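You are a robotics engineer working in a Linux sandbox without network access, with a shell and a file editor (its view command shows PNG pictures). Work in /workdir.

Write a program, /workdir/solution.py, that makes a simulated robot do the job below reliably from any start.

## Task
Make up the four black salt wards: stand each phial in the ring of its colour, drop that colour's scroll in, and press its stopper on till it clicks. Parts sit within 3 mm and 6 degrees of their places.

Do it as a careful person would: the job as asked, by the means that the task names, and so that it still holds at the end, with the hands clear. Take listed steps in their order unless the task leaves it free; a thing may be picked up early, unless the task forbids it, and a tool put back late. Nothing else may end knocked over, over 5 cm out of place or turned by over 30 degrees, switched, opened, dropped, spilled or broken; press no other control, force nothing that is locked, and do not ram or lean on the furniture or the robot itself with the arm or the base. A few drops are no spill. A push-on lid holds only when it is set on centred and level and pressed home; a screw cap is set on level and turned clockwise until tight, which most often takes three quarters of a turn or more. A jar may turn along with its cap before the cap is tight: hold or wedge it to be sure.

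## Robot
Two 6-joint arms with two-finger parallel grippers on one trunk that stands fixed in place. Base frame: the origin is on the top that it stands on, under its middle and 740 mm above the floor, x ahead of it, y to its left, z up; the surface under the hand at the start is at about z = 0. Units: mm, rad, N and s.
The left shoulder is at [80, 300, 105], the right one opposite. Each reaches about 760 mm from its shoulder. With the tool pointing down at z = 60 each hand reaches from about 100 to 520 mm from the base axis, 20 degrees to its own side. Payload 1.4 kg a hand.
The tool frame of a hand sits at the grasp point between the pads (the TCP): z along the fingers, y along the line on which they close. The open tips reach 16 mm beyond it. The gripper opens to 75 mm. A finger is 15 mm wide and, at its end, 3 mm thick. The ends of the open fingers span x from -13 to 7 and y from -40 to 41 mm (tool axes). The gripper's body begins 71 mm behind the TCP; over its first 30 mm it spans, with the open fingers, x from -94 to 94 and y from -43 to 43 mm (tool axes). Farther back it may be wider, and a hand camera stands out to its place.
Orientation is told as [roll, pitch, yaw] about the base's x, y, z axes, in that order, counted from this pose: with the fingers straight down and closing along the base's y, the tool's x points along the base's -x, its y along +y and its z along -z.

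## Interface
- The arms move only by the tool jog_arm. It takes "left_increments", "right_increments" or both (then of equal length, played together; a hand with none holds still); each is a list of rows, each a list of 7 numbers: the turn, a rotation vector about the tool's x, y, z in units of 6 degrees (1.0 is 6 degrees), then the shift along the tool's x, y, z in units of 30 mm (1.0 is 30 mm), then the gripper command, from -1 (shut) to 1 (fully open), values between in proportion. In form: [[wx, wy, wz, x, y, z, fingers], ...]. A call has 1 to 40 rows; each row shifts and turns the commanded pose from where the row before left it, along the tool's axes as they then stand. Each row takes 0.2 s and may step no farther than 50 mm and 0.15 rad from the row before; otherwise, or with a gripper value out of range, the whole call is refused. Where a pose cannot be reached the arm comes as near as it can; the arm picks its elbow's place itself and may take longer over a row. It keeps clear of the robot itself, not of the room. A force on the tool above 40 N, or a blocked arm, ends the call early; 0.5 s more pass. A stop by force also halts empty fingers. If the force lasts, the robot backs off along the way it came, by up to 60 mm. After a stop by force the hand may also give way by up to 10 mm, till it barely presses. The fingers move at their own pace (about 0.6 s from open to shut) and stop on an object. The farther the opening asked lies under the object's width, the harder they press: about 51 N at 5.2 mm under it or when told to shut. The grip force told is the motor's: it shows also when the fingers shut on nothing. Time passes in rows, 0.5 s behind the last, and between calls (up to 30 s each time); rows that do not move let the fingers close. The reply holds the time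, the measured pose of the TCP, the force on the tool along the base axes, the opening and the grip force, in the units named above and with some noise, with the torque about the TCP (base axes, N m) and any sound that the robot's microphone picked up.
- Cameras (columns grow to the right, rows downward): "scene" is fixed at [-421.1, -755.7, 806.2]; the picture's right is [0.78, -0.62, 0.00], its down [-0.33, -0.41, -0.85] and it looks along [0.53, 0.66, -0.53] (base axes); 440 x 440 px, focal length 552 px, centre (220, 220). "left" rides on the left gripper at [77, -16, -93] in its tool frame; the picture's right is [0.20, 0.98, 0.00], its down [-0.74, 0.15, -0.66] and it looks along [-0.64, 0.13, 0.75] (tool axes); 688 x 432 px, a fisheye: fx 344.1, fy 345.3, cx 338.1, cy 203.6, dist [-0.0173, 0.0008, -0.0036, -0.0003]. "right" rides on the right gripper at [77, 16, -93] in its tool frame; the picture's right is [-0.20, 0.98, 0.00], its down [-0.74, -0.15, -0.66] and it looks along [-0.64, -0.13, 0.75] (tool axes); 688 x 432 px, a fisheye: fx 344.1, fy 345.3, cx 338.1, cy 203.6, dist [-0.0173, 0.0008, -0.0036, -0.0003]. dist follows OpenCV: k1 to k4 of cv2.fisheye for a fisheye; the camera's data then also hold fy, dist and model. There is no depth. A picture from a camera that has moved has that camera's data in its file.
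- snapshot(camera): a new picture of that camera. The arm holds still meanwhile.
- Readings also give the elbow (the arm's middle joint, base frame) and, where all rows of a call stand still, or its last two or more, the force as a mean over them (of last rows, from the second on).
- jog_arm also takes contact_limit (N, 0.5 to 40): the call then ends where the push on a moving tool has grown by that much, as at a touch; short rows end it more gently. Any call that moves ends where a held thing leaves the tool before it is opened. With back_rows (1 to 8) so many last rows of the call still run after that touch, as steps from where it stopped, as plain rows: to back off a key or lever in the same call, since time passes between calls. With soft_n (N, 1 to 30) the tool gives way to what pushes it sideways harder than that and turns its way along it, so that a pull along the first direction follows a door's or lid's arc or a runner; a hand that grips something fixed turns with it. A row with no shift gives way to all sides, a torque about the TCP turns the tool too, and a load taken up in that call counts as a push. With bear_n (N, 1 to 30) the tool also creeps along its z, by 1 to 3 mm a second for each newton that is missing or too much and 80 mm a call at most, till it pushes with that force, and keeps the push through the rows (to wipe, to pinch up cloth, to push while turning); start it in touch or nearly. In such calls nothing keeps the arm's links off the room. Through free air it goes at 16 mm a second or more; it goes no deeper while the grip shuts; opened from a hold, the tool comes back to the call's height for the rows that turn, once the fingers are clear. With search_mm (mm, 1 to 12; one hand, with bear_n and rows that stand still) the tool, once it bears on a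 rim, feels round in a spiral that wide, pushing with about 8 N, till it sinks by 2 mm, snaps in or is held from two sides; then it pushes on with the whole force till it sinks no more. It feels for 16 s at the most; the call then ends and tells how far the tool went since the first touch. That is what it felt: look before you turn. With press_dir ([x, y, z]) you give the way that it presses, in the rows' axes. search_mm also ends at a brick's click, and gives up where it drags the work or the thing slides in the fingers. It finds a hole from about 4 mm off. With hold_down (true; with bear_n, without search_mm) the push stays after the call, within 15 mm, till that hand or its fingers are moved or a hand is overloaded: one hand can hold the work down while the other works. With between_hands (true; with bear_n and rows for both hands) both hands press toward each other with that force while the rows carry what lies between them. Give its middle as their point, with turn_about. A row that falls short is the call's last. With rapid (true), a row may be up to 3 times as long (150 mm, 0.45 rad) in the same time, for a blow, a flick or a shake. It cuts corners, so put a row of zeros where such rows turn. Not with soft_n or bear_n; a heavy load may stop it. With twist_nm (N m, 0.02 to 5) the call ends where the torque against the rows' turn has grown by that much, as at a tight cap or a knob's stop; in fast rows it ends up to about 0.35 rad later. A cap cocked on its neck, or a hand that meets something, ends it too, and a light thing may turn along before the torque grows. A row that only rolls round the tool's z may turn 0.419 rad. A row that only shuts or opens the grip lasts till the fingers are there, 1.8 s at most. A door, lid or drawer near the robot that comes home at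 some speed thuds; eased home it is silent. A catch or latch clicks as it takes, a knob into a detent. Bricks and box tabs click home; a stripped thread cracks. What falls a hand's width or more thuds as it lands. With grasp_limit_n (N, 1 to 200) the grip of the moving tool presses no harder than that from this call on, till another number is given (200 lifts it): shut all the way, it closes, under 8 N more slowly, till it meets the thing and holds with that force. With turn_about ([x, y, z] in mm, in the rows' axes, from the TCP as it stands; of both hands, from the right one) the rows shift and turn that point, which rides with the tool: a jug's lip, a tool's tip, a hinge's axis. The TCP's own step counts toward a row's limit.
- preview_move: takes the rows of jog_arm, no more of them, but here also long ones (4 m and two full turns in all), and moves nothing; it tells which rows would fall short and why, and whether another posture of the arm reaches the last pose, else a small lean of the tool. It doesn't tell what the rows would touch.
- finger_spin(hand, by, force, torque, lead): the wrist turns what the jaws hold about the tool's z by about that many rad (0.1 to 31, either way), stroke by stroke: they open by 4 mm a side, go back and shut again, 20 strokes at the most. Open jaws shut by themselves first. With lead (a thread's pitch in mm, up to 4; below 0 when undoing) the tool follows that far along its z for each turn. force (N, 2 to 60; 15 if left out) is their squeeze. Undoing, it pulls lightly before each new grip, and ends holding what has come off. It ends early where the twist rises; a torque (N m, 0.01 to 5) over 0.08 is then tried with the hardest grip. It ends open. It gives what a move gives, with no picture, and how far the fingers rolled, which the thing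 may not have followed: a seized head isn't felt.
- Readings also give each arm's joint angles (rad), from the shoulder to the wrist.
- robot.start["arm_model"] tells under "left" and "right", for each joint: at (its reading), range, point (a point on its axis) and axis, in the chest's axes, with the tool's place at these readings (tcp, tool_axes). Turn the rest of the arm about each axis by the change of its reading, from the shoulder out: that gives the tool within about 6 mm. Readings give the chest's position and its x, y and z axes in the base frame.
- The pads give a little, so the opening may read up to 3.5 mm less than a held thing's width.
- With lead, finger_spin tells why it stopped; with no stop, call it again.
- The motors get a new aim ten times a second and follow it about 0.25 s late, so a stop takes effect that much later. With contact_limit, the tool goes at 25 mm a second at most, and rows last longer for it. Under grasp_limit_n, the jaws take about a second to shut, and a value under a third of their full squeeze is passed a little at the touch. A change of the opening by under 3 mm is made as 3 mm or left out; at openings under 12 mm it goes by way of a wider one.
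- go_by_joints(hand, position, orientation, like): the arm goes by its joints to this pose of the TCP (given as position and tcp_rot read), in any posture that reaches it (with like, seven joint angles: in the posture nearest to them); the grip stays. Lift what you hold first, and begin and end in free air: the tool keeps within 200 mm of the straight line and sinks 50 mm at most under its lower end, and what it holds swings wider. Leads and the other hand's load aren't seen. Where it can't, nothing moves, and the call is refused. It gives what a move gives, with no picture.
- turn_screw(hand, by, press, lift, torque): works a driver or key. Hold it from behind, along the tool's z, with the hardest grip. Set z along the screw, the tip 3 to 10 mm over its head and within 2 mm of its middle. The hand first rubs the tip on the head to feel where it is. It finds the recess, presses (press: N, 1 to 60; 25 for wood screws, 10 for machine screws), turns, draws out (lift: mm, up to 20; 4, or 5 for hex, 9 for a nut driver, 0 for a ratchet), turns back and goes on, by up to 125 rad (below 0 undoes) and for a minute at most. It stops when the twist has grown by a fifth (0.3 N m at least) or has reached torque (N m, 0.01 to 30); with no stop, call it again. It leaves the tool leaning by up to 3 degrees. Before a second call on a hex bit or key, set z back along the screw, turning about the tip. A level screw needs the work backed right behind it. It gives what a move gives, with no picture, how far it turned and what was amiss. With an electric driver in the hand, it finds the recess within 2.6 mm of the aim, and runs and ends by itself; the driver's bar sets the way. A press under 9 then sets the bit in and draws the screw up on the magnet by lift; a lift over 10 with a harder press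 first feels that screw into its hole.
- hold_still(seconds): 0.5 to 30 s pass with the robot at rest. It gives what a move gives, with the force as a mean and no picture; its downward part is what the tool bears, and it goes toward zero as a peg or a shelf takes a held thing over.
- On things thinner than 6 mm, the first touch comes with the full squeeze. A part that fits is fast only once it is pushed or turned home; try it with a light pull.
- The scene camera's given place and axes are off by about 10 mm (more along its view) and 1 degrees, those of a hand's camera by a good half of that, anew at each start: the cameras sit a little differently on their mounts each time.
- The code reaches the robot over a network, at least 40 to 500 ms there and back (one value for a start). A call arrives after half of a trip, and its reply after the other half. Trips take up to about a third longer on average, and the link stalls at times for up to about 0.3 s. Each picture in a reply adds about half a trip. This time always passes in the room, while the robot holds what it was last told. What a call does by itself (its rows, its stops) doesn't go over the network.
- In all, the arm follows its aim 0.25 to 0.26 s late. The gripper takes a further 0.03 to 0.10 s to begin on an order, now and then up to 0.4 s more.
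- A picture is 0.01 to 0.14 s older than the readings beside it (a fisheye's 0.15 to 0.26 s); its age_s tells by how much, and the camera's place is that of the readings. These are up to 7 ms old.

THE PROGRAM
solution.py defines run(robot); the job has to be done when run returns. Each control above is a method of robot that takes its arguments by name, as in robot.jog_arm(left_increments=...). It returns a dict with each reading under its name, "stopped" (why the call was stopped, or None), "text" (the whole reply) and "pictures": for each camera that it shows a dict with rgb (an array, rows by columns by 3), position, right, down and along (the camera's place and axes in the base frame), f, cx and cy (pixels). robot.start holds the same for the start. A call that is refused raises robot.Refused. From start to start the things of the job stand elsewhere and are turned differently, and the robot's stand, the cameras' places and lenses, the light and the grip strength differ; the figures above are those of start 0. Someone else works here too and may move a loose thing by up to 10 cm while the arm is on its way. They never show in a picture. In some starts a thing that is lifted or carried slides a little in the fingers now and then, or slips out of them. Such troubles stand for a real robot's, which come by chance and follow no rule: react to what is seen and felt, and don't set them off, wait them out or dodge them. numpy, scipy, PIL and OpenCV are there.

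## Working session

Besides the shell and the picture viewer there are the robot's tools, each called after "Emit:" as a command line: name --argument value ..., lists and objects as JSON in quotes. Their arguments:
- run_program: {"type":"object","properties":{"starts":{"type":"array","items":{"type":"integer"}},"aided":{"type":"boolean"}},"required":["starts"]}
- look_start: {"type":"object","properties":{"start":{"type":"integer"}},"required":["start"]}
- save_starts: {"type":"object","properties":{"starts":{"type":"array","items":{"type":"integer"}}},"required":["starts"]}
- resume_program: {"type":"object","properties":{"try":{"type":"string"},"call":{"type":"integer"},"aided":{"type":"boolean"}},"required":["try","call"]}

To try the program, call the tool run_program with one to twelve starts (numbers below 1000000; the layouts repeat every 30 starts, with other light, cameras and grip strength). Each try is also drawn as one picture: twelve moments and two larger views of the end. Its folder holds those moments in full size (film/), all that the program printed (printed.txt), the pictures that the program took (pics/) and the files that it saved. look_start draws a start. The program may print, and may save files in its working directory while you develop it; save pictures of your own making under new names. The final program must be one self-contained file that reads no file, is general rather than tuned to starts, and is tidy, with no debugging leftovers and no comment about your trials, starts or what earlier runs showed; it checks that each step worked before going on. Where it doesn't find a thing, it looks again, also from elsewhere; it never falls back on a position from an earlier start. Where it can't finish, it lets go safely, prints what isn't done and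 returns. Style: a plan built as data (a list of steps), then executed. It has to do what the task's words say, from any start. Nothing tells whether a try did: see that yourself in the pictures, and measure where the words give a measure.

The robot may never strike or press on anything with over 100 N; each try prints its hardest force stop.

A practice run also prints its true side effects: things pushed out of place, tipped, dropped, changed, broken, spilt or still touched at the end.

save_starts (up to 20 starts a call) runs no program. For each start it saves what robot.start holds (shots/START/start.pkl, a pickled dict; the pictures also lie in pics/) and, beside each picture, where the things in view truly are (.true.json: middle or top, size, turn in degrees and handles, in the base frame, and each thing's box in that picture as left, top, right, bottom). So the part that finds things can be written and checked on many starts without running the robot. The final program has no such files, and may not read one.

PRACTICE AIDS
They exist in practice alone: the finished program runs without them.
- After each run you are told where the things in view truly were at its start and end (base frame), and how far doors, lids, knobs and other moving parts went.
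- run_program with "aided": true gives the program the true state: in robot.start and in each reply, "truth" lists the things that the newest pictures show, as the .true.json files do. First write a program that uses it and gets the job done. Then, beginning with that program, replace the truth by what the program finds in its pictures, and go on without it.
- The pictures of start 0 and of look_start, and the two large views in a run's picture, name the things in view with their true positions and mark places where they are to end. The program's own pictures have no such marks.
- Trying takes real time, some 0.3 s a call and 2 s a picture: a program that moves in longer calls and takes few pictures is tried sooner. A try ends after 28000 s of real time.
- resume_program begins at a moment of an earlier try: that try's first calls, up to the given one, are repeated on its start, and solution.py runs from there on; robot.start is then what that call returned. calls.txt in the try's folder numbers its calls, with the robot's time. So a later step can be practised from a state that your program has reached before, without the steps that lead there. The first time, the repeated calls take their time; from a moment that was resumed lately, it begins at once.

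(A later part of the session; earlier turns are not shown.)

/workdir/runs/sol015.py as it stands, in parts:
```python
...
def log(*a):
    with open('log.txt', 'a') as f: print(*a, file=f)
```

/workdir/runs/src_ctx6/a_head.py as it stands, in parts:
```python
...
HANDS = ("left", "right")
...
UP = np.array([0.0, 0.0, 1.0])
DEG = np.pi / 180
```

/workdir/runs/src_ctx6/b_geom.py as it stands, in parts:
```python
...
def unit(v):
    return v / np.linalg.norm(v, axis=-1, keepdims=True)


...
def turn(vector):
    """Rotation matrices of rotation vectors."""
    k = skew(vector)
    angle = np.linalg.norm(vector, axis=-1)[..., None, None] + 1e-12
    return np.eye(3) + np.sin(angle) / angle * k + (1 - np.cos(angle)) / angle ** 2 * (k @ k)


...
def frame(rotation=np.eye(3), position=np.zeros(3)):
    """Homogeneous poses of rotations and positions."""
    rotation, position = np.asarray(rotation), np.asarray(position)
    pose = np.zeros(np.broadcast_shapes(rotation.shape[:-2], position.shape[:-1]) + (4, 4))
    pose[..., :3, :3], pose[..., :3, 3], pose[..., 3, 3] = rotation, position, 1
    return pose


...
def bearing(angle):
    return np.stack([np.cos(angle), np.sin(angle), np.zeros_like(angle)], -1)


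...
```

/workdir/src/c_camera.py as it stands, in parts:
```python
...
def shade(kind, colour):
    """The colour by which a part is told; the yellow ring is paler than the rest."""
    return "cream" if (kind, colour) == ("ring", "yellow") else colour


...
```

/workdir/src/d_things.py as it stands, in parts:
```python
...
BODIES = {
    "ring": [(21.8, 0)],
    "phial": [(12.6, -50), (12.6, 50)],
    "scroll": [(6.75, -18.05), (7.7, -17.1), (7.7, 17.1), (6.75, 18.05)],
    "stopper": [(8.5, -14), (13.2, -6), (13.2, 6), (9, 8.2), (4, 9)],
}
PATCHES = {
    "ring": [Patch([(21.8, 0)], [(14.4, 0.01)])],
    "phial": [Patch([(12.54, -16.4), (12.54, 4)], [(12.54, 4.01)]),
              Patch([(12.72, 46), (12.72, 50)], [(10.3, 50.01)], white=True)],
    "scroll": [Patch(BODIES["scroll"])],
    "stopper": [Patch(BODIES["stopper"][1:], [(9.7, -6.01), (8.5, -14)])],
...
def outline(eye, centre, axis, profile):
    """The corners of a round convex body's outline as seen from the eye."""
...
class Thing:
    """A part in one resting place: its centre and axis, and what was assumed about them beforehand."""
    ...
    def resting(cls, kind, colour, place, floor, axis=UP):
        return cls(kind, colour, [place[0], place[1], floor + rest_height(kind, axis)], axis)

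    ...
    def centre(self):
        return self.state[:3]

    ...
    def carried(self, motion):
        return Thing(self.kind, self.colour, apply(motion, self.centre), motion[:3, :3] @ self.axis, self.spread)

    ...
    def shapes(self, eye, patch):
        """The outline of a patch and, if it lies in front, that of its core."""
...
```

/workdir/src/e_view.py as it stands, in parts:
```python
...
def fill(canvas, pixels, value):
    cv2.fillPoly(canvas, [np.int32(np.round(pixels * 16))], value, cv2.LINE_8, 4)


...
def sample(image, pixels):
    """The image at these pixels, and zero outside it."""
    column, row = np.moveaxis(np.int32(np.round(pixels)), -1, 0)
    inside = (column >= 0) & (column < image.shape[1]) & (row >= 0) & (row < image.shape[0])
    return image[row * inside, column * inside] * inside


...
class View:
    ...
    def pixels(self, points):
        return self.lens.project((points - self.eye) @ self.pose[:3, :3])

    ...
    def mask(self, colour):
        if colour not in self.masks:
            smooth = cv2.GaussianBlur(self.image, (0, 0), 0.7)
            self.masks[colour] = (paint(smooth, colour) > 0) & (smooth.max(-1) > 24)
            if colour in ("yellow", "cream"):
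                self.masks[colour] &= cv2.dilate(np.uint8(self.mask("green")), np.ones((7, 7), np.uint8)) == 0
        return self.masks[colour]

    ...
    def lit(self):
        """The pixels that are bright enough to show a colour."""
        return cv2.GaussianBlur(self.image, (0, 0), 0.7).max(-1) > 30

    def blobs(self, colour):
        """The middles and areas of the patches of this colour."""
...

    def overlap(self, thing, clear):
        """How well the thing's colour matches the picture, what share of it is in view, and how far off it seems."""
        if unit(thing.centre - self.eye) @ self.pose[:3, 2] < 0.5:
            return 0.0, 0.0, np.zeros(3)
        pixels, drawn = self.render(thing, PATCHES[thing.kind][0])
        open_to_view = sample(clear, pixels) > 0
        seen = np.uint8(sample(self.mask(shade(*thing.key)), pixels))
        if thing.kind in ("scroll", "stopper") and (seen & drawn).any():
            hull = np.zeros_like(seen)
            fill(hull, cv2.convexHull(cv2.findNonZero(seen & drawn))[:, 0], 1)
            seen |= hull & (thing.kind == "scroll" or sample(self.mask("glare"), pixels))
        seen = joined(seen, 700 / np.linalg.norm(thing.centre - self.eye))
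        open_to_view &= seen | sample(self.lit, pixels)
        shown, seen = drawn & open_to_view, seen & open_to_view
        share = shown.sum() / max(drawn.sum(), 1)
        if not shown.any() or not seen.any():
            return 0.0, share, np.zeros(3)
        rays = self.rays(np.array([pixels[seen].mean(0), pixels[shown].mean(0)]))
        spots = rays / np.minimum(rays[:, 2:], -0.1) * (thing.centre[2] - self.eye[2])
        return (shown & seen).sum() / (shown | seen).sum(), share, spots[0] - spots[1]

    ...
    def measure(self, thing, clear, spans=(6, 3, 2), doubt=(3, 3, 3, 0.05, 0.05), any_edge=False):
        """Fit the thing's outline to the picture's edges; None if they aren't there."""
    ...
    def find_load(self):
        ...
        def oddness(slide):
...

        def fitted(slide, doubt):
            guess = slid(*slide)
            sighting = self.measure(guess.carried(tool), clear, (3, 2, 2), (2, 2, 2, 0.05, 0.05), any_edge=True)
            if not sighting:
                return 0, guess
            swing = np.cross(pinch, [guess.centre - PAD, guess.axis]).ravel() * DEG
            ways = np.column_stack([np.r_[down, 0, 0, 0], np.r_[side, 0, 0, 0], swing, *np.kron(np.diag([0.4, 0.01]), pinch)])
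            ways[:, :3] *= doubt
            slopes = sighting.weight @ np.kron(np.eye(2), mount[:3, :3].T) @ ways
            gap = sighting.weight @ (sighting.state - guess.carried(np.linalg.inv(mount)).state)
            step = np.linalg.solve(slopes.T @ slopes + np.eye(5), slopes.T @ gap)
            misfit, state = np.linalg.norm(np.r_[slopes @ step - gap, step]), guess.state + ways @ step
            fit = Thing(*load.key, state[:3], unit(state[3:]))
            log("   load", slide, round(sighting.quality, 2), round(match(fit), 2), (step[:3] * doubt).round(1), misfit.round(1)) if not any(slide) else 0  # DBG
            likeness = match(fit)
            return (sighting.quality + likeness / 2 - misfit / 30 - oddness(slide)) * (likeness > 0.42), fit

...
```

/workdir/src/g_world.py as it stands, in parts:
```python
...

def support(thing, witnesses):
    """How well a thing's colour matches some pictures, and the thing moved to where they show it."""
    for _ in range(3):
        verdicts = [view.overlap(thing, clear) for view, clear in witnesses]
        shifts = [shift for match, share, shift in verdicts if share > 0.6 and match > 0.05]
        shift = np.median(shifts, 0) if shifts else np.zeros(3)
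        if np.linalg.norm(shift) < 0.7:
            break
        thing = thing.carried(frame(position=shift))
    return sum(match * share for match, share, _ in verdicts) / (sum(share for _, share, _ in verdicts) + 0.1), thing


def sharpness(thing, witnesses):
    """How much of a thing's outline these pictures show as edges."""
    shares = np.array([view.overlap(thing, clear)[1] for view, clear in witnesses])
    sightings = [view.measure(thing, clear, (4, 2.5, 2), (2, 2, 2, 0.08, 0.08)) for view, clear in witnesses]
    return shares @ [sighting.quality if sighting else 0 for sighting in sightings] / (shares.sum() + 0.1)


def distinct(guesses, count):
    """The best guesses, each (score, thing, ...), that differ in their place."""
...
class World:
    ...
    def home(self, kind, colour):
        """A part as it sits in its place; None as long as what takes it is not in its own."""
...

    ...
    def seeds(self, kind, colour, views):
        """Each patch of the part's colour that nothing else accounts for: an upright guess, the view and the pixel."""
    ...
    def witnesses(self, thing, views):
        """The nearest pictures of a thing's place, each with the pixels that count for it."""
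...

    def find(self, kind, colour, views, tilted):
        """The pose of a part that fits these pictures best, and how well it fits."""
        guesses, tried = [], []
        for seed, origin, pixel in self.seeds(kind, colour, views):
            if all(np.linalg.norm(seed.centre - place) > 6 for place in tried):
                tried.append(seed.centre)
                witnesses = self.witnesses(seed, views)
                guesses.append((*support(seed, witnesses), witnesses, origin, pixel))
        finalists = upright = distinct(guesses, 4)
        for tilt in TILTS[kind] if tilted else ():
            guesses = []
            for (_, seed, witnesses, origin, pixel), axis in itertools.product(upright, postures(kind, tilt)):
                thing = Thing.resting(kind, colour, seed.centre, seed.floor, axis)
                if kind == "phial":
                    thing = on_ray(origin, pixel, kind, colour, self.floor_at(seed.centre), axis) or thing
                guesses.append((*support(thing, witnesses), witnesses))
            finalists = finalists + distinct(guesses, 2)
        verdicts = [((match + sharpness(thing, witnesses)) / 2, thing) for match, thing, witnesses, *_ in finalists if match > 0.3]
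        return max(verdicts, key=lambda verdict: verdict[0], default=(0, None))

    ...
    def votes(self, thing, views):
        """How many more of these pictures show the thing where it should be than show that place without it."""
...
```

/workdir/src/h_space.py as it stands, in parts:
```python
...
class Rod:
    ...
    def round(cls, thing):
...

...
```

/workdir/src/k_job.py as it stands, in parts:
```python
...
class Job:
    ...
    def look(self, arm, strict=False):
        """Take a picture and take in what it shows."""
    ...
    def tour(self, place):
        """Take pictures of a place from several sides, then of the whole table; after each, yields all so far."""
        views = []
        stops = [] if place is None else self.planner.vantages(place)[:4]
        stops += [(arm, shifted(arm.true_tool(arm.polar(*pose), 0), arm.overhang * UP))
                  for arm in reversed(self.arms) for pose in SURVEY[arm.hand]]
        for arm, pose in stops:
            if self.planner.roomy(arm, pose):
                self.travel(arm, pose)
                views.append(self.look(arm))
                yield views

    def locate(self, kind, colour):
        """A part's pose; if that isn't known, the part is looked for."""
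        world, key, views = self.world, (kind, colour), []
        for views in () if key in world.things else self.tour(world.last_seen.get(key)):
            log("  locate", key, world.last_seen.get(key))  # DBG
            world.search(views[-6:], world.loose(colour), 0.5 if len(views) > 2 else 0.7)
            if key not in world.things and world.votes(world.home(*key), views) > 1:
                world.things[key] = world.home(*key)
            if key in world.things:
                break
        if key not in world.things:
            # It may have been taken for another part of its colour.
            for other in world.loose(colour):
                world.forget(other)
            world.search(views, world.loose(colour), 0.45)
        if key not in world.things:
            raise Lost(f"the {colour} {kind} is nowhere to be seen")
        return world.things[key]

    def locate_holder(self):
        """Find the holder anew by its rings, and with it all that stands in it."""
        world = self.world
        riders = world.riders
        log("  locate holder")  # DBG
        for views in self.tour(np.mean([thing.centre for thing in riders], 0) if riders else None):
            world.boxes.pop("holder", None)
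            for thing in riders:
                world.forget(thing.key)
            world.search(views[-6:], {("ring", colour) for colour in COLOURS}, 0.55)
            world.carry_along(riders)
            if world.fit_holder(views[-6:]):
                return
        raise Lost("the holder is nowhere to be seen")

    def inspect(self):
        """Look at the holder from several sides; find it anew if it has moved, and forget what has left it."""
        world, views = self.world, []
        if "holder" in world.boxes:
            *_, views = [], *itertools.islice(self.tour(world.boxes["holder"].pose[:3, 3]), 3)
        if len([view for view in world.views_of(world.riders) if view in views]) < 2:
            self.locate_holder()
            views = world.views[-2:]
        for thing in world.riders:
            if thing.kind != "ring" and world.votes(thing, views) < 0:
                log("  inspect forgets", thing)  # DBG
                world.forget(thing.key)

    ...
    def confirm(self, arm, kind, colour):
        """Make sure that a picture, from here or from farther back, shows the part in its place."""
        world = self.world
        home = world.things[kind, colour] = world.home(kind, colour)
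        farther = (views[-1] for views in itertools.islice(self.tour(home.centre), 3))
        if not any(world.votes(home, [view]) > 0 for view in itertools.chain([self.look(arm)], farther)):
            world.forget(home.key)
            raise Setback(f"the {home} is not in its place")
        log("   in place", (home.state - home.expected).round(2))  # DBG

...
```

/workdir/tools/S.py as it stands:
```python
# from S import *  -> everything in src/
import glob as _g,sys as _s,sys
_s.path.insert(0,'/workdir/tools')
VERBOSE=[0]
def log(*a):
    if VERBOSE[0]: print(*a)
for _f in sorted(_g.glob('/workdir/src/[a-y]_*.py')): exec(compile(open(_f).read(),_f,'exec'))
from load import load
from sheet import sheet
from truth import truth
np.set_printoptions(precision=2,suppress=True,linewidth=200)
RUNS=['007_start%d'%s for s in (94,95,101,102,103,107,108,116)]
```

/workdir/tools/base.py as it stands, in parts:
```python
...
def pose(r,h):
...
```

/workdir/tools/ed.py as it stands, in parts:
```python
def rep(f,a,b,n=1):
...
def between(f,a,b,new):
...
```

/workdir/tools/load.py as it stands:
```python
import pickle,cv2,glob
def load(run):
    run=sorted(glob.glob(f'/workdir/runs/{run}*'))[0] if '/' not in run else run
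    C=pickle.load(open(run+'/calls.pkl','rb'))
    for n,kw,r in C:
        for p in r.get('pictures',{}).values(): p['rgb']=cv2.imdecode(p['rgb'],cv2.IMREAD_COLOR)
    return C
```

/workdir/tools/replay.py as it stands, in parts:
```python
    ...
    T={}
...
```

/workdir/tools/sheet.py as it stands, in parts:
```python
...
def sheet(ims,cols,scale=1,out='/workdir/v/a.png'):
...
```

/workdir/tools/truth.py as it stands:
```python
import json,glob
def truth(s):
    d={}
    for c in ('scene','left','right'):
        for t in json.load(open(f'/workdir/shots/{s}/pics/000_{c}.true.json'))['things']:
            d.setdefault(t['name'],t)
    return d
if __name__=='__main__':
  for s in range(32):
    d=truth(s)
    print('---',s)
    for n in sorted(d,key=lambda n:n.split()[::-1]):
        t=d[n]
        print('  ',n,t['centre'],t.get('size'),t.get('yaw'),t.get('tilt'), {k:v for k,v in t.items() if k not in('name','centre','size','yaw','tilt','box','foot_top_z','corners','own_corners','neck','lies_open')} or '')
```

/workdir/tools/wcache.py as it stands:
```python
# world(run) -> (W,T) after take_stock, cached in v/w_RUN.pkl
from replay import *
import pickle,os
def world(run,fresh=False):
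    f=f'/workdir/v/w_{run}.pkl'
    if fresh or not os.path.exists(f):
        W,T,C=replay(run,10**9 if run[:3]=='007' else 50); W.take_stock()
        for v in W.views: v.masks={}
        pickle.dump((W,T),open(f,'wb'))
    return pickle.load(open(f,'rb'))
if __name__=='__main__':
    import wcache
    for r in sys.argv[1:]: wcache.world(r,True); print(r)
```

View /workdir/v/a.png

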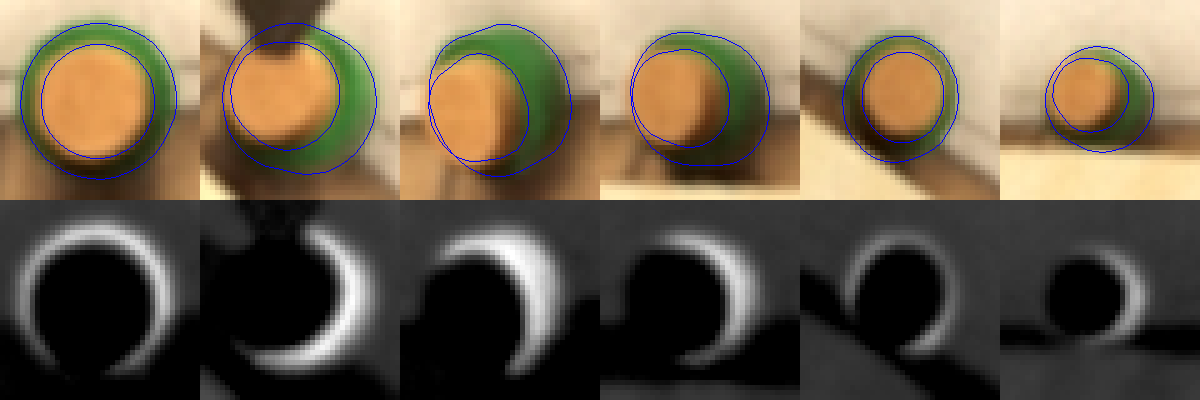

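```bash
cd /workdir/tools && cat > e1.py <<'E'
from ed import *
rep('e_view','''        """The pixels that are bright enough to show a colour."""
        return cv2.GaussianBlur(self.image, (0, 0), 0.7).max(-1) > 30
''','''        """The pixels that are bright enough to show a colour."""
        brightness = cv2.GaussianBlur(self.image, (0, 0), 0.7).max(-1)
        return brightness > max(30, np.median(brightness) / 4)
''')
rep('e_view','''    def overlap(self, thing, clear):''','''    def telling(self, thing, pixels):
        """Which of these pixels could show the thing's colour: none in deep shade, in glare on its top or by its cork."""
        canvas, corner = np.uint8(sample(self.lit, pixels)), pixels[0, 0]
        if thing.kind in ("scroll", "stopper") and thing.upright:
            top = np.zeros_like(canvas)
            fill(top, self.pixels(outline(self.eye, thing.centre, thing.axis, BODIES[thing.kind][2:])) - corner, 1)
            canvas[(top & sample(self.mask("glare"), pixels)) > 0] = 0
        elif thing.kind == "stopper":
            corks = [np.int32(np.round(self.pixels(shape) - corner)) for shape in thing.shapes(self.eye, PATCHES["stopper"][0])[1:]]
            cv2.polylines(canvas, corks, True, 0, 2)
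        return canvas > 0

    def overlap(self, thing, clear):''')
rep('e_view','open_to_view &= seen | sample(self.lit, pixels)','open_to_view &= seen | self.telling(thing, pixels)')
rep('g_world','''        verdicts = [((match + sharpness(thing, witnesses)) / 2, thing) for match, thing, witnesses, *_ in finalists if match > 0.3]
''','''        verdicts = [((match + sharpness(thing, witnesses)) / 2 - 0.04 * (not thing.upright), thing)
                    for match, thing, witnesses, *_ in finalists if match > 0.25]
''')
E
cat ed.py; python3 e1.py
sed -i 's/v.masks={}$/v.masks={}/' wcache.py
cat >> wcache.py <<'E'
_w=world
def world(run,fresh=False):
    W,T=_w(run,fresh)
    for v in W.views: v.__dict__.pop('lit',None)
    return W,T
E
python3 t39.py; python3 t40.py | head -1
```

```text
def rep(f,a,b,n=1):
    f='/workdir/src/'+f if '/' not in f else f
    s=open(f).read(); assert s.count(a)>=1,('not found',f,a[:60]); assert n==0 or s.count(a)==n,('count',s.count(a),a[:60]); open(f,'w').write(s.replace(a,b))
def between(f,a,b,new):
    f='/workdir/src/'+f; s=open(f).read(); i=s.index(a); j=s.index(b,i+1) if b else len(s); open(f,'w').write(s[:i]+new+s[j:])
yellow stopper [ 443.6 -468.4   31.6    0.4    0.9    0. ] 0.72 0.69 [(0.78, 1.0), (0.69, 1.0), (0.69, 1.0), (0.67, 1.0), (0.83, 1.0), (0.75, 0.47)]
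    anyedge [np.float64(0.77), np.float64(0.76), np.float64(0.84), np.float64(0.84), np.float64(0.87), np.float64(0.91)] colour [np.float64(0.68), np.float64(0.66), np.float64(0.67), np.float64(0.65), np.float64(0.81), np.float64(0.8)]
   top [[244, 226, 176], [238, 202, 136], [207, 145, 21], [214, 155, 23], [221, 165, 23], [232, 181, 33], [234, 193, 74]]
yellow scroll [ 311.6 -365.9    6.8   -0.2    1.     0. ] 0.61 0.24 [(0.54, 1.0), (0.68, 0.82), (0.45, 0.94), (0.7, 1.0), (0.65, 0.68), (0.7, 1.0)]
    anyedge [np.float64(0.49), 0, np.float64(0.55), 0, np.float64(0.69), np.float64(0.62)] colour [0, 0, 0, np.float64(0.48), np.float64(0.45), np.float64(0.52)]
   top [[243, 236, 174], [245, 239, 191], [246, 240, 193], [245, 236, 192], [244, 236, 183], [246, 239, 179], [246, 238, 176]]
yellow stopper [ 305.3 -363.3   14.     0.     0.     1. ] 0.64 0.6 [(0.65, 1.0), (0.57, 0.88), (0.6, 0.58), (0.59, 1.0), (0.75, 0.7), (0.77, 1.0)]
    anyedge [0, np.float64(0.94), np.float64(0.93), np.float64(0.96), np.float64(0.87), np.float64(0.93)] colour [np.float64(0.61), np.float64(0.57), np.float64(0.6), np.float64(0.63), np.float64(0.63), np.float64(0.65)]
   top [[244, 231, 146], [248, 241, 199], [243, 239, 219], [247, 244, 228], [246, 244, 221], [244, 238, 202], [243, 239, 182]]
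yellow scroll [ 438.9 -464.5   36.     0.     0.     1. ] 0.71 0.67 [(0.68, 1.0), (0.75, 1.0), (0.7, 1.0), (0.74, 1.0), (0.72, 1.0), (0.74, 0.42)]
    anyedge [np.float64(0.62), np.float64(0.63), np.float64(0.61), np.float64(0.66), np.float64(0.63), np.float64(0.93)] colour [np.float64(0.59), np.float64(0.59), np.float64(0.58), np.float64(0.76), np.float64(0.77), np.float64(0.93)]
   top [[236, 199, 117], [219, 173, 42], [251, 237, 171], [254, 245, 204], [251, 243, 205], [248, 238, 181], [246, 232, 194]]
[[0.4, 1.0], [0.5, 0.85], [0.49, 1.0], [0.3, 1.0], [0.03, 1.0], [0.19, 0.95]]Traceback (most recent call last):
  File "/workdir/tools/e1.py", line 2, in <module>
    rep('e_view','''        """The pixels that are bright enough to show a colour."""
    ~~~^^^^^^^^^^^^^^^^^^^^^^^^^^^^^^^^^^^^^^^^^^^^^^^^^^^^^^^^^^^^^^^^^^^^^^^^^^^^^^
            return cv2.GaussianBlur(self.image, (0, 0), 0.7).max(-1) > 30
            ^^^^^^^^^^^^^^^^^^^^^^^^^^^^^^^^^^^^^^^^^^^^^^^^^^^^^^^^^^^^^
    ...<2 lines>...
            return brightness > max(30, np.median(brightness) / 4)
            ^^^^^^^^^^^^^^^^^^^^^^^^^^^^^^^^^^^^^^^^^^^^^^^^^^^^^^
    ''')
    ^^^^
  File "/workdir/tools/ed.py", line 3, in rep
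    s=open(f).read(); assert s.count(a)>=1,('not found',f,a[:60]); assert n==0 or s.count(a)==n,('count',s.count(a),a[:60]); open(f,'w').write(s.replace(a,b))
      ~~~~^^^
FileNotFoundError: [Errno 2] No such file or directory: '/workdir/src/e_view'
```

```bash
cd /workdir/tools && sed -i "s/'e_view'/'e_view.py'/; s/'g_world'/'g_world.py'/" e1.py && python3 e1.py && python3 t39.py | grep -v "anyedge\|top"; python3 t40.py | head -1
export OMP_NUM_THREADS=1
(python3 t38.py 007_start95 015_start5 007_start103 007_start108 > ../v/o1 &
python3 t38.py 007_start116 015_start1 015_start18 015_start17 007_start107 >../v/o2 & wait); cat ../v/o1 ../v/o2
```

```text
yellow scroll [ 311.6 -365.9    6.8   -0.2    1.     0. ] 0.61 0.24 [(0.54, 1.0), (0.68, 0.82), (0.45, 0.94), (0.7, 1.0), (0.65, 0.68), (0.7, 1.0)]
yellow scroll [ 443.  -468.1   36.     0.     0.     1. ] 0.87 0.61 [(0.85, 0.77), (0.96, 0.81), (0.91, 0.78), (0.92, 0.83), (0.86, 0.81), (0.82, 0.46)]
[[0.56, 0.71], [0.58, 0.71], [0.54, 0.89], [0.43, 0.7], [0.05, 0.65], [0.26, 0.69]]
007_start95 green truth [509.0, -124.0, 16.0] 131 -101.0 | old None | new 0.19 [ 514.3 -126.6   13.2] 90 -20
015_start5 green truth [509.0, -124.0, 16.0] 131 -101.0 | old 0.6 | new 0.68 [ 512.6 -125.7   15.5] 131 0
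007_start103 green truth [513.0, -387.0, 12.0] 180 -53.0 | old 0.7 | new 0.69 [ 513.5 -386.2   11.5] 180 0
007_start108 green truth [557.0, -350.0, 12.0] 180 -107.0 | old 0.81 | new 0.79 [ 558.2 -353.4   11.5] 180 0
007_start108 yellow truth [399.0, -113.0, 13.0] 90 -12.0 | old 0.88 | new 0.85 [ 401.7 -114.9   13.2] 90 80
007_start116 red truth [420.0, -41.0, 12.0] 180 -79.0 | old 0.88 | new 0.83 [422.5 -41.3  11.5] 180 0
015_start1 green truth [510.0, -147.0, 12.0] 180 -119.0 | old 0.74 | new 0.72 [ 512.5 -147.9   11.5] 180 0
015_start18 green truth [557.0, -350.0, 12.0] 180 -107.0 | old 0.72 | new 0.74 [ 559.9 -354.4   11.5] 180 0
015_start18 yellow truth [399.0, -113.0, 13.0] 90 -12.0 | old 0.88 | new 0.84 [ 401.6 -114.7   13.2] 90 80
015_start17 green truth [333.0, -287.0, 13.0] 63 28.0 | old 0.87 | new 0.83 [ 334.5 -287.8   13.4] 63 80
015_start17 blue truth [121.0, -450.0, 12.0] 0 116.0 | old 0.78 | new 0.79 [ 119.  -456.9   11.5] 0 0
015_start17 yellow truth [405.0, -290.0, 13.0] 90 175.0 | old 0.87 | new 0.81 [ 406.2 -291.    13.2] 90 80
007_start107 green truth [333.0, -287.0, 13.0] 63 28.0 | old 0.92 | new 0.88 [ 335.  -288.2   13.4] 63 80
007_start107 yellow truth [405.0, -290.0, 13.0] 90 175.0 | old 0.85 | new 0.82 [ 406.9 -289.9   13.2] 90 100
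```

```bash
cd /workdir/tools && python3 t39.py | grep "^yellow"; cat > t41.py <<'E'
from wcache import *
W,T=world('007_start95')
G=[]
for s,v,p in W.seeds('stopper','green',W.views):
    w=W.witnesses(s,W.views); m,t=support(s,w); G.append((m,t,w))
for m,t,w in distinct(G,4):
    print('seed',round(m,2),t.centre.round(1))
    for yaw in (-20,0,20):
        ax=np.cos(131*DEG)*UP+np.sin(131*DEG)*bearing(np.array(yaw*DEG)); g=Thing.resting('stopper','green',t.centre,t.floor,ax)
        for i in range(4):
            vs=[v.overlap(g,c) for v,c in w]; print('  ',yaw,g.centre.round(1),[(round(a,2),round(b,2)) for a,b,_ in vs].__repr__().replace('np.float64',''))
            sh=[s for a,b,s in vs if b>.6 and a>.05]; g=g.carried(frame(position=np.median(sh,0) if sh else np.zeros(3)))
    break
E
python3 t41.py
```

```text
yellow stopper [ 443.6 -468.5   31.6    0.4    0.9    0. ] 0.72 0.69 [(0.79, 0.99), (0.69, 1.0), (0.68, 1.0), (0.68, 1.0), (0.84, 1.0), (0.76, 0.46)]
yellow scroll [ 311.6 -365.9    6.8   -0.2    1.     0. ] 0.61 0.24 [(0.54, 1.0), (0.68, 0.82), (0.45, 0.94), (0.7, 1.0), (0.65, 0.68), (0.7, 1.0)]
yellow stopper [ 308.8 -363.7   14.     0.     0.     1. ] 0.86 0.62 [(0.93, 0.74), (0.9, 0.56), (0.82, 0.54), (0.86, 0.75), (0.89, 0.57), (0.88, 0.86)]
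yellow scroll [ 443.  -468.1   36.     0.     0.     1. ] 0.87 0.61 [(0.85, 0.77), (0.96, 0.81), (0.91, 0.78), (0.92, 0.83), (0.86, 0.81), (0.82, 0.46)]
seed 0.21 [ 521.5 -128.8   14. ]
   -20 [ 521.5 -128.8   13.9] [((0.09), (0.82)), ((0.16), (0.85)), ((0.17), (0.92)), ((0.13), (0.84)), ((0.04), (0.68)), ((0.26), (0.82))]
   -20 [ 519.3 -124.2   13.9] [((0.2), (0.82)), ((0.39), (0.79)), ((0.41), (0.91)), ((0.33), (0.8)), ((0.01), (0.57)), ((0.16), (0.8))]
   -20 [ 518.2 -124.6   13.9] [((0.22), (0.81)), ((0.43), (0.8)), ((0.43), (0.9)), ((0.36), (0.76)), ((0.04), (0.6)), ((0.2), (0.76))]
   -20 [ 518.4 -124.5   13.9] [((0.22), (0.82)), ((0.44), (0.8)), ((0.43), (0.9)), ((0.37), (0.77)), ((0.04), (0.58)), ((0.19), (0.78))]
   0 [ 521.5 -128.8   13.9] [((0.1), (0.81)), ((0.08), (0.7)), ((0.09), (0.88)), ((0.06), (0.75)), ((0.04), (0.66)), ((0.35), (0.89))]
   0 [ 519.  -126.2   13.9] [((0.21), (0.83)), ((0.27), (0.74)), ((0.24), (0.91)), ((0.17), (0.74)), ((0.05), (0.58)), ((0.37), (0.84))]
   0 [ 517.8 -125.7   13.9] [((0.29), (0.85)), ((0.37), (0.73)), ((0.32), (0.91)), ((0.25), (0.73)), ((0.06), (0.54)), ((0.42), (0.83))]
   0 [ 518.  -125.4   13.9] [((0.28), (0.86)), ((0.39), (0.73)), ((0.33), (0.91)), ((0.26), (0.72)), ((0.03), (0.57)), ((0.39), (0.85))]
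   20 [ 521.5 -128.8   13.9] [((0.1), (0.81)), ((0.07), (0.6)), ((0.07), (0.79)), ((0.04), (0.69)), ((0.04), (0.68)), ((0.47), (0.86))]
   20 [ 518.9 -126.3   13.9] [((0.13), (0.81)), ((0.16), (0.62)), ((0.15), (0.86)), ((0.08), (0.67)), ((0.05), (0.63)), ((0.5), (0.83))]
   20 [ 519.5 -127.    13.9] [((0.11), (0.8)), ((0.13), (0.6)), ((0.11), (0.83)), ((0.04), (0.64)), ((0.04), (0.62)), ((0.49), (0.83))]
   20 [ 518.9 -125.8   13.9] [((0.14), (0.82)), ((0.19), (0.62)), ((0.17), (0.86)), ((0.09), (0.69)), ((0.05), (0.62)), ((0.47), (0.84))]
```

```bash
cd /workdir/tools && cat > e1.py <<'E'
from ed import *
between('g_world.py','def support(thing, witnesses):','def sharpness','''def likeness(verdicts):
    """The mean match of some pictures, each counting as much as it has in view."""
    return sum(match * share for match, share, _ in verdicts) / (sum(share for _, share, _ in verdicts) + 0.1)


def support(thing, witnesses):
    """How well a thing's colour matches some pictures, and the thing moved to where they show it."""
    for _ in range(3):
        verdicts = [view.overlap(thing, clear) for view, clear in witnesses]
        shifts = [shift for match, share, shift in verdicts if share > 0.5 and match > 0.05]
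        shift = np.median(shifts, 0) if shifts else np.zeros(3)
        if np.linalg.norm(shift) < 0.7:
            break
        thing = thing.carried(frame(position=shift))
    return likeness(verdicts), thing


def polish(match, thing, witnesses):
    """The same for a tilted thing, which is shifted and turned in small steps as long as the match grows."""
    steps = [(2, 0, 0), (0, 2, 0), (0, 0, 10), (-2, 0, 0), (0, -2, 0), (0, 0, -10)]
    for _ in range(8):
        trials = [Thing(*thing.key, thing.centre + [x, y, 0], turn(yaw * DEG * UP) @ thing.axis) for x, y, yaw in steps]
        matches = [likeness([view.overlap(trial, clear) for view, clear in witnesses]) for trial in trials]
        if max(matches) < match + 0.003:
            break
        match, thing = max(matches), trials[np.argmax(matches)]
    return match, thing, witnesses


''')
rep('g_world.py','finalists = finalists + distinct(guesses, 2)','finalists = finalists + [polish(*guess) for guess in distinct(guesses, 2)]')
rep('e_view.py','''        match, share, _''','''        match, share, _''',0) if 0 else 0
rep('e_view.py','''            likeness = match(fit)
            return (sighting.quality + likeness / 2 - misfit / 30 - oddness(slide)) * (likeness > 0.42), fit''','''            colour = match(fit)
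            return (sighting.quality + colour / 2 - misfit / 30 - oddness(slide)) * (colour > 0.42), fit''')
E
python3 e1.py
export OMP_NUM_THREADS=1
(python3 t38.py 007_start95 015_start5 007_start103 007_start108 > ../v/o1 &
python3 t38.py 007_start116 015_start1 015_start18 015_start17 007_start107 >../v/o2 & wait); cat ../v/o1 ../v/o2
```

```text
007_start95 green truth [509.0, -124.0, 16.0] 131 -101.0 | old None | new 0.51 [ 512.2 -124.6   15.5] 131 10
015_start5 green truth [509.0, -124.0, 16.0] 131 -101.0 | old 0.6 | new 0.7 [ 510.6 -125.7   15.5] 131 0
007_start103 green truth [513.0, -387.0, 12.0] 180 -53.0 | old 0.7 | new 0.7 [ 515.5 -386.1   11.5] 180 0
007_start108 green truth [557.0, -350.0, 12.0] 180 -107.0 | old 0.81 | new 0.82 [ 560.2 -353.4   11.5] 180 0
007_start108 yellow truth [399.0, -113.0, 13.0] 90 -12.0 | old 0.88 | new 0.85 [ 401.7 -114.9   13.2] 90 80
007_start116 red truth [420.0, -41.0, 12.0] 180 -79.0 | old 0.88 | new 0.83 [422.5 -41.3  11.5] 180 0
015_start1 green truth [510.0, -147.0, 12.0] 180 -119.0 | old 0.74 | new 0.73 [ 514.5 -147.9   11.5] 180 0
015_start18 green truth [557.0, -350.0, 12.0] 180 -107.0 | old 0.72 | new 0.76 [ 561.9 -354.4   11.5] 180 0
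015_start18 yellow truth [399.0, -113.0, 13.0] 90 -12.0 | old 0.88 | new 0.84 [ 401.6 -114.7   13.2] 90 80
015_start17 green truth [333.0, -287.0, 13.0] 63 28.0 | old 0.87 | new 0.83 [ 334.1 -287.7   13.4] 63 70
015_start17 blue truth [121.0, -450.0, 12.0] 0 116.0 | old 0.78 | new 0.79 [ 119.  -456.9   11.5] 0 0
015_start17 yellow truth [405.0, -290.0, 13.0] 90 175.0 | old 0.87 | new 0.82 [ 406.6 -291.1   13.2] 90 90
007_start107 green truth [333.0, -287.0, 13.0] 63 28.0 | old 0.92 | new 0.88 [ 335.  -288.2   13.4] 63 80
007_start107 yellow truth [405.0, -290.0, 13.0] 90 175.0 | old 0.85 | new 0.82 [ 406.9 -289.9   13.2] 90 100
```

```bash
cd /workdir/tools && cat > e1.py <<'E'
from ed import *
rep('k_job.py','''            if key not in world.things and world.votes(world.home(*key), views) > 1:
                world.things[key] = world.home(*key)
''','''            home = world.home(*key)
            if home and key not in world.things and world.votes(home, views) > 1:
                world.things[key] = home
''')
rep('k_job.py','''        if "holder" in world.boxes:
            *_, views = [], *itertools.islice(self.tour(world.boxes["holder"].pose[:3, 3]), 3)
''','''        if "holder" in world.boxes:
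            views = list(itertools.islice(self.tour(world.boxes["holder"].pose[:3, 3]), 3))
''')
rep('k_job.py','''        """Take pictures of a place from several sides, then of the whole table; after each, yields all so far."""
        views = []
''','''        """Yield pictures of a place from several sides, then of the whole table."""
''')
rep('k_job.py','''                views.append(self.look(arm))
                yield views
''','''                yield self.look(arm)
''')
rep('k_job.py','''        for views in () if key in world.things else self.tour(world.last_seen.get(key)):
''','''        for view in () if key in world.things else self.tour(world.last_seen.get(key)):
            views.append(view)
''')
rep('k_job.py','''        world = self.world
        riders = world.riders
        log("  locate holder")  # DBG
        for views in self.tour(np.mean([thing.centre for thing in riders], 0) if riders else None):
''','''        world, riders, views = self.world, self.world.riders, []
        log("  locate holder")  # DBG
        for view in self.tour(np.mean([thing.centre for thing in riders], 0) if riders else None):
            views.append(view)
''')
rep('k_job.py','''        farther = (views[-1] for views in itertools.islice(self.tour(home.centre), 3))
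''','''        farther = itertools.islice(self.tour(home.centre), 3)
''')
E
python3 e1.py
export OMP_NUM_THREADS=1
(python3 t12.py 007_start94 007_start95 007_start101 007_start102 007_start103 015_start12 015_start5 015_start8 014_start3 > ../v/o1 2>&1 &
python3 t12.py 007_start107 007_start108 007_start116 015_start1 015_start17 015_start18 014_start13 014_start20 014_start4 >../v/o2 2>&1 & wait); cat ../v/o1 ../v/o2
```

```text
007_start94 46.0s 116 misfit [1.44 2.94 5.51] gauge [-1.43  1.77  0.05]
007_start95 50.1s 108 misfit [1.57 3.44 6.41] gauge [-1.95  0.97 -0.07]
   green phial 0.69 [0.  3.1 0. ] n 4 tilt 0 0
  MISSING ('stopper', 'green') {'name': 'green stopper', 'centre': [509.0, -124.0, 16.0], 'size': [27.0, 27.0, 23.0], 'yaw': -101.0, 'tilt': 131, 'foot_top_z': [-3.0, 36.0]}
007_start101 33.4s 107 misfit [1.53 3.39 7.07] gauge [-1.35  1.08  0.11]
   green scroll 0.67 [-0.2  0.  -0.7] n 10 tilt 1 0
007_start102 38.9s 106 misfit [1.25 2.83 7.12] gauge [-2.23  0.51  0.8 ]
   yellow phial 0.69 [-0.9  1.6 -0.2] n 4 tilt 0 0
007_start103 38.3s 107 misfit [1.39 3.   6.01] gauge [-1.12 -0.96  0.26]
   yellow ring 0.52 [0. 0. 0.] n 6 tilt 0 None
   green scroll 0.64 [-0.  -0.2 -0.5] n 4 tilt 1 0
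015_start12 53.6s 110 misfit [ 2.12  4.1  17.86] gauge [-2.02 -0.63 -0.97]
   green phial 0.69 [0.3 0.  0. ] n 8 tilt 1 0
   yellow ring 0.56 [0. 0. 0.] n 3 tilt 0 None
   blue scroll 0.69 [ 0.1 -0.3 -0.4] n 7 tilt 0 0
   green scroll 0.53 [ 0.1 -1.8  0.1] n 5 tilt 0 0
   green stopper 0.81 [ 0.4 -3.2 -0.4] n 7 tilt 0 0
   red stopper 0.6 [ 0.6 -4.   0.6] n 6 tilt 61 63
   yellow stopper 0.69 [-0.5 -0.1 -0.6] n 6 tilt 0 0
015_start5 49.6s 121 misfit [1.35 3.44 7.01] gauge [-1.98  1.5   0.32]
   green stopper 0.69 [ 0.1 -0.4  0. ] n 6 tilt 133 131
015_start8 50.9s 132 misfit [ 1.56  3.84 17.36] gauge [-1.58 -0.58 -0.42]
   green phial 0.66 [ 0.   1.9 -0.1] n 4 tilt 0 0
   yellow ring 0.68 [0. 0. 0.] n 10 tilt 0 None
014_start3 52.9s 111 misfit [ 1.85  3.48 20.4 ] gauge [-1.22  0.7  -0.21]
   blue phial 0.7 [-0.2  3.8  0.4] n 7 tilt 1 0
   green phial 0.63 [0.1 3.3 0. ] n 4 tilt 1 0
   yellow ring 0.66 [0. 0. 0.] n 8 tilt 0 None
   blue scroll 0.59 [-0.3 -0.2 -0.1] n 6 tilt 0 0
   green scroll 0.46 [-0.2 -0.6 -0.1] n 6 tilt 0 0
   yellow scroll 0.65 [-0.6  0.5 -0.2] n 7 tilt 0 0
007_start107 40.7s 107 misfit [1.57 4.07 8.74] gauge [-1.34  1.43 -0.32]
007_start108 40.8s 106 misfit [1.43 2.66 7.53] gauge [-1.92  1.85 -0.36]
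007_start116 43.7s 117 misfit [1.51 3.41 9.8 ] gauge [-1.94  0.25 -0.6 ]
   yellow stopper 0.93 [ 1.1 -2.9 -0.6] n 7 tilt 1 0
015_start1 44.3s 113 misfit [1.58 3.24 8.2 ] gauge [-2.26  1.81 -0.33]
015_start17 36.6s 111 misfit [ 1.59  3.01 10.9 ] gauge [-1.21  1.08 -0.56]
   green scroll 0.67 [ 0.7 -2.  -0.5] n 5 tilt 89 90
015_start18 47.2s 113 misfit [1.55 2.87 8.77] gauge [-2.25  2.24 -0.35]
014_start13 47.0s 108 misfit [1.69 3.72 4.91] gauge [-1.01 -0.12  0.49]
   yellow ring 0.68 [0. 0. 0.] n 7 tilt 1 None
   blue scroll 0.66 [ 0.5 -0.3  0. ] n 8 tilt 0 0
   green scroll 0.66 [-0.1 -1.   0.1] n 4 tilt 1 0
   green stopper 0.66 [-0.2  0.2 -0.9] n 6 tilt 179 180
014_start20 45.7s 112 misfit [1.58 2.87 6.38] gauge [-1.47  0.04  0.01]
014_start4 55.2s 113 misfit [ 1.4   4.11 15.84] gauge [-0.91 -0.08 -0.45]
   blue phial 0.7 [-0.1  0.9  0. ] n 7 tilt 0 0
   yellow ring 0.48 [0. 0. 0.] n 2 tilt 0 None
```

```bash
cd /workdir/tools && export OMP_NUM_THREADS=1 && (python3 wcache.py 014_start3 & python3 wcache.py 007_start95 & wait) && cat > t42.py <<'E'
from wcache import *
run,kind,colour=sys.argv[1:4]
W,T=world(run)
t=W.things.get((kind,colour))
if t is None:
    t=Thing.resting('stopper','green',[514,-126],0,unit(np.array([.75,0,-.66]))); print('find',W.find(kind,colour,W.views,True)[0])
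w=W.witnesses(t,W.views); m,u=support(t,w)
print(t.state.round(1),u.centre.round(1),round(m,2),round(sharpness(t,w),2),round(sharpness(u,w),2),[np.round(v.overlap(t,c)[:2],2).tolist() for v,c in w])
print('colour',[round(float(s.quality),2) if s else 0 for s in (v.measure(t,c,(4,2.5,2),(2,2,2,.08,.08)) for v,c in w)])
ims=[]
for v,cl in w:
    x=v.pixels(t.centre); xx=tuple(map(float,x)); a=cv2.resize(cv2.getRectSubPix(v.image,(50,50),xx),None,fx=4,fy=4); m=cv2.resize(cv2.getRectSubPix(np.uint8(v.mask(shade(kind,colour)))*155+np.uint8(v.lit)*100,(50,50),xx),None,fx=4,fy=4)[...,None].repeat(3,2)
    for s in t.shapes(v.eye,PATCHES[t.kind][0]):
        for im in (a,m): cv2.polylines(im,[np.int32((v.pixels(s)-x+25)*4)],True,(0,0,255),1)
    ims.append(np.vstack([a[::-1,::-1],m[::-1,::-1]]))
sheet(ims,6)
E
python3 t42.py 007_start95 stopper green; rm -f ../v/a.png; python3 t42.py 014_start3 scroll green
```

```text
014_start3
007_start95
find 0.16106109539529173
[ 514.  -126.    13.9    0.8    0.    -0.7] [ 517.8 -126.7   13.9] 0.19 0.63 0.65 [[0.54, 0.71], [0.59, 0.71], [0.54, 0.89], [0.42, 0.69], [0.05, 0.66], [0.26, 0.67]]
colour [0.89, 0.7, 0.69, 0.56, 0.48, 0.51]
[ 338.1 -165.3   35.9   -0.    -0.     1. ] [ 345.2 -165.7   35.9] 0.5 0.47 0.3 [[0.58, 0.98], [0.74, 0.99], [0.67, 0.9], [0.68, 0.75], [0.64, 0.92], [0.34, 0.71]]
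colour [0, 0.61, 0.54, 0.59, 0.65, 0.53]
```

View /workdir/v/a.png

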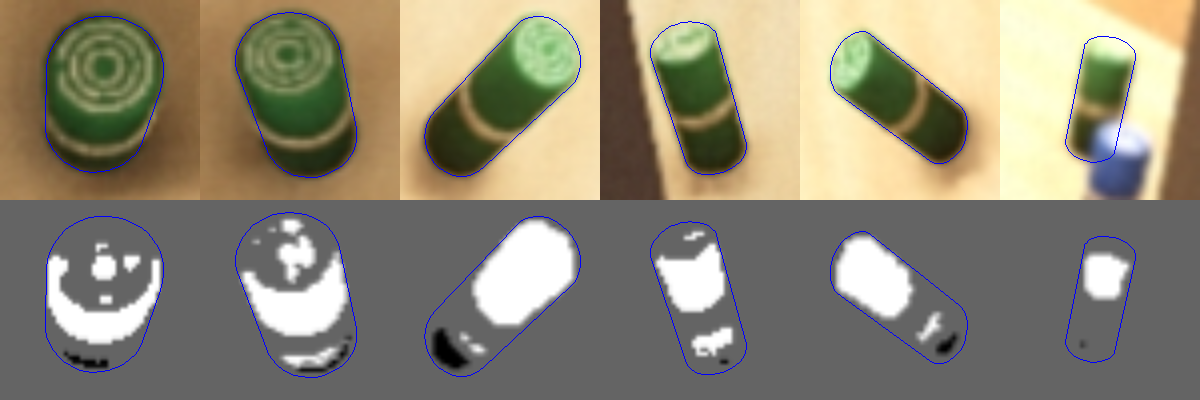

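```bash
cd /workdir/tools && cat > t43.py <<'E'
from S import *
import glob
for d in sorted(glob.glob('/workdir/runs/007_*')+glob.glob('/workdir/runs/01[45]_*')):
    run=d.split('/')[-1]; C=load(run); out=[]
    for cam in HANDS:
        ims=[r['pictures'][cam]['rgb'] for n,kw,r in C[1:50] if n=='snapshot' and kw['camera']==cam]
        px=np.concatenate([cv2.GaussianBlur(i,(0,0),2)[::6,100:600:6].reshape(-1,3) for i in ims]); L=np.log(px+6.); a=L[:,0]-L[:,1]; b=L[:,1]-L[:,2]
        ok=(px.max(1)<235)&(px.max(1)>110); wood=ok&(a>np.percentile(a[ok],45))&(b>.2)&(a<.6)
        grey=ok&(px.max(1)>140)&(b<np.median(b[wood])-.2)&(abs(a)<.2)&(b>-.1)
        dark=(px.max(1)<70)&(px.max(1)>25)&(abs(a)<.4)
        out.append('%s wood %.2f %.2f paper %.2f %.2f dark %.2f %.2f med %d'%(cam[0],np.median(a[wood]),np.median(b[wood]),np.median(a[grey]),np.median(b[grey]),np.median(a[dark]),np.median(b[dark]),np.median(px.max(1))))
    print('%-13s'%run,' | '.join(out))
E
python3 t43.py
```

```text
007_start101  l wood 0.25 0.31 paper 0.05 0.06 dark 0.11 0.09 med 171 | r wood 0.30 0.35 paper 0.10 0.08 dark 0.13 0.09 med 147
007_start102  l wood 0.29 0.35 paper 0.13 0.12 dark 0.15 0.14 med 222 | r wood 0.22 0.30 paper 0.02 0.03 dark 0.06 0.07 med 162
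007_start103  l wood 0.33 0.41 paper 0.15 0.14 dark 0.18 0.15 med 172 | r wood 0.38 0.44 paper 0.14 0.15 dark 0.20 0.16 med 138
007_start107  l wood 0.26 0.39 paper 0.10 0.13 dark 0.11 0.13 med 178 | r wood 0.26 0.42 paper 0.08 0.14 dark 0.10 0.14 med 190
007_start108  l wood 0.24 0.35 paper 0.04 0.08 dark 0.06 0.09 med 134 | r wood 0.24 0.34 paper 0.03 0.03 dark 0.02 0.02 med 114
007_start116  l wood 0.28 0.41 paper 0.10 0.14 dark 0.17 0.18 med 166 | r wood 0.29 0.44 paper 0.11 0.15 dark 0.16 0.15 med 171
007_start94   l wood 0.24 0.35 paper 0.05 0.09 dark 0.07 0.11 med 157 | r wood 0.29 0.37 paper 0.08 0.09 dark 0.09 0.09 med 133
007_start95   l wood 0.25 0.42 paper 0.07 0.16 dark 0.14 0.22 med 162 | r wood 0.33 0.47 paper 0.14 0.19 dark 0.19 0.23 med 185
014_start13   l wood 0.33 0.48 paper 0.15 0.20 dark 0.16 0.18 med 182 | r wood 0.32 0.48 paper 0.08 0.16 dark 0.15 0.18 med 157
014_start20   l wood 0.22 0.32 paper 0.06 0.07 dark 0.12 0.10 med 177 | r wood 0.27 0.35 paper 0.10 0.06 dark 0.13 0.07 med 183
014_start3    l wood 0.29 0.42 paper 0.11 0.15 dark 0.21 0.21 med 197 | r wood 0.31 0.43 paper 0.14 0.15 dark 0.20 0.16 med 165
014_start4    l wood 0.26 0.37 paper 0.09 0.13 dark 0.16 0.19 med 207 | r wood 0.27 0.39 paper 0.15 0.14 dark 0.18 0.18 med 176
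015_start1    l wood 0.31 0.38 paper 0.11 0.11 dark 0.19 0.12 med 204 | r wood 0.28 0.41 paper 0.07 0.08 dark 0.13 0.11 med 177
015_start12   l wood 0.27 0.44 paper 0.12 0.20 dark 0.18 0.24 med 184 | r wood 0.28 0.41 paper 0.09 0.14 dark 0.22 0.23 med 188
015_start17   l wood 0.32 0.41 paper 0.14 0.14 dark 0.19 0.16 med 165 | r wood 0.39 0.42 paper 0.16 0.13 dark 0.24 0.16 med 190
015_start18   l wood 0.24 0.36 paper 0.03 0.08 dark 0.12 0.14 med 156 | r wood 0.33 0.41 paper 0.12 0.10 dark 0.18 0.13 med 161
015_start5    l wood 0.26 0.38 paper 0.10 0.11 dark 0.17 0.16 med 184 | r wood 0.26 0.38 paper 0.07 0.08 dark 0.10 0.09 med 172
015_start8    l wood 0.23 0.38 paper 0.04 0.11 dark 0.17 0.22 med 182 | r wood 0.27 0.42 paper 0.11 0.16 dark 0.16 0.19 med 170
```

```bash
cd /workdir/tools && cat > t43.py <<'E'
from S import *
import glob,pickle
def wood(ims):
    px=np.concatenate([cv2.GaussianBlur(i,(0,0),2)[::4,100:600:4].reshape(-1,3) for i in ims])
    hues=-np.diff(np.log(px[(px.max(1)<235)&(px.max(1)>100)]+6.0))
    hues=hues[(abs(hues-[0.3,0.4])<0.25).all(1)]
    return np.median(hues[hues[:,0]>np.percentile(hues[:,0],50)],0),len(hues)
for d in sorted(glob.glob('/workdir/runs/007_*')+glob.glob('/workdir/runs/01[45]_*')):
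    run=d.split('/')[-1]; C=load(run); out=[]
    for cam in HANDS:
        ims=[r['pictures'][cam]['rgb'] for n,kw,r in C[1:50] if n=='snapshot' and kw['camera']==cam]
        a=wood(ims)[0]; b,n=wood([C[0][2]['pictures'][cam]['rgb']])
        out.append('%s all %s start-all %s %d'%(cam[0],a,b-a,n))
    print('%-13s'%run,' | '.join(out))
E
python3 t43.py
```

```text
007_start101  l all [0.27 0.32] start-all [-0.02  0.02] 7015 | r all [0.31 0.36] start-all [-0.01  0.01] 8646
007_start102  l all [0.3  0.36] start-all [0.03 0.03] 4178 | r all [0.23 0.31] start-all [-0.01 -0.01] 7156
007_start103  l all [0.34 0.42] start-all [0.02 0.02] 9868 | r all [0.39 0.45] start-all [-0.01 -0.01] 6579
007_start107  l all [0.27 0.41] start-all [0.03 0.03] 7005 | r all [0.27 0.42] start-all [-0.  0.] 4965
007_start108  l all [0.25 0.36] start-all [-0.02 -0.02] 6823 | r all [0.25 0.34] start-all [-0.01  0.01] 8171
007_start116  l all [0.29 0.42] start-all [-0.02  0.01] 8470 | r all [0.3  0.44] start-all [0.02 0.03] 9544
007_start94   l all [0.26 0.36] start-all [-0.01 -0.01] 8110 | r all [0.3  0.38] start-all [-0.01  0.01] 7462
007_start95   l all [0.26 0.43] start-all [0.   0.03] 8559 | r all [0.33 0.47] start-all [0.02 0.02] 8853
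014_start13   l all [0.33 0.48] start-all [0.02 0.01] 8913 | r all [0.32 0.48] start-all [-0.01 -0.04] 7338
014_start20   l all [0.24 0.33] start-all [-0.01  0.01] 6868 | r all [0.28 0.36] start-all [0.   0.01] 6998
014_start3    l all [0.3  0.43] start-all [-0.01  0.01] 6667 | r all [0.32 0.44] start-all [0.01 0.01] 8931
014_start4    l all [0.27 0.39] start-all [-0.01  0.01] 5851 | r all [0.28 0.39] start-all [0.01 0.01] 8234
015_start1    l all [0.33 0.39] start-all [0.02 0.03] 5293 | r all [0.29 0.41] start-all [-0.02 -0.  ] 5939
015_start12   l all [0.28 0.45] start-all [0.01 0.02] 9265 | r all [0.3  0.43] start-all [0.03 0.01] 4034
015_start17   l all [0.34 0.43] start-all [0.02 0.02] 9486 | r all [0.4  0.43] start-all [-0.01  0.01] 5601
015_start18   l all [0.26 0.36] start-all [-0.03  0.  ] 7642 | r all [0.34 0.42] start-all [0.   0.01] 7887
015_start5    l all [0.29 0.39] start-all [0.01 0.02] 8767 | r all [0.27 0.39] start-all [0.01 0.02] 8485
015_start8    l all [0.24 0.39] start-all [0.01 0.03] 7696 | r all [0.27 0.42] start-all [0.01 0.01] 7528
```

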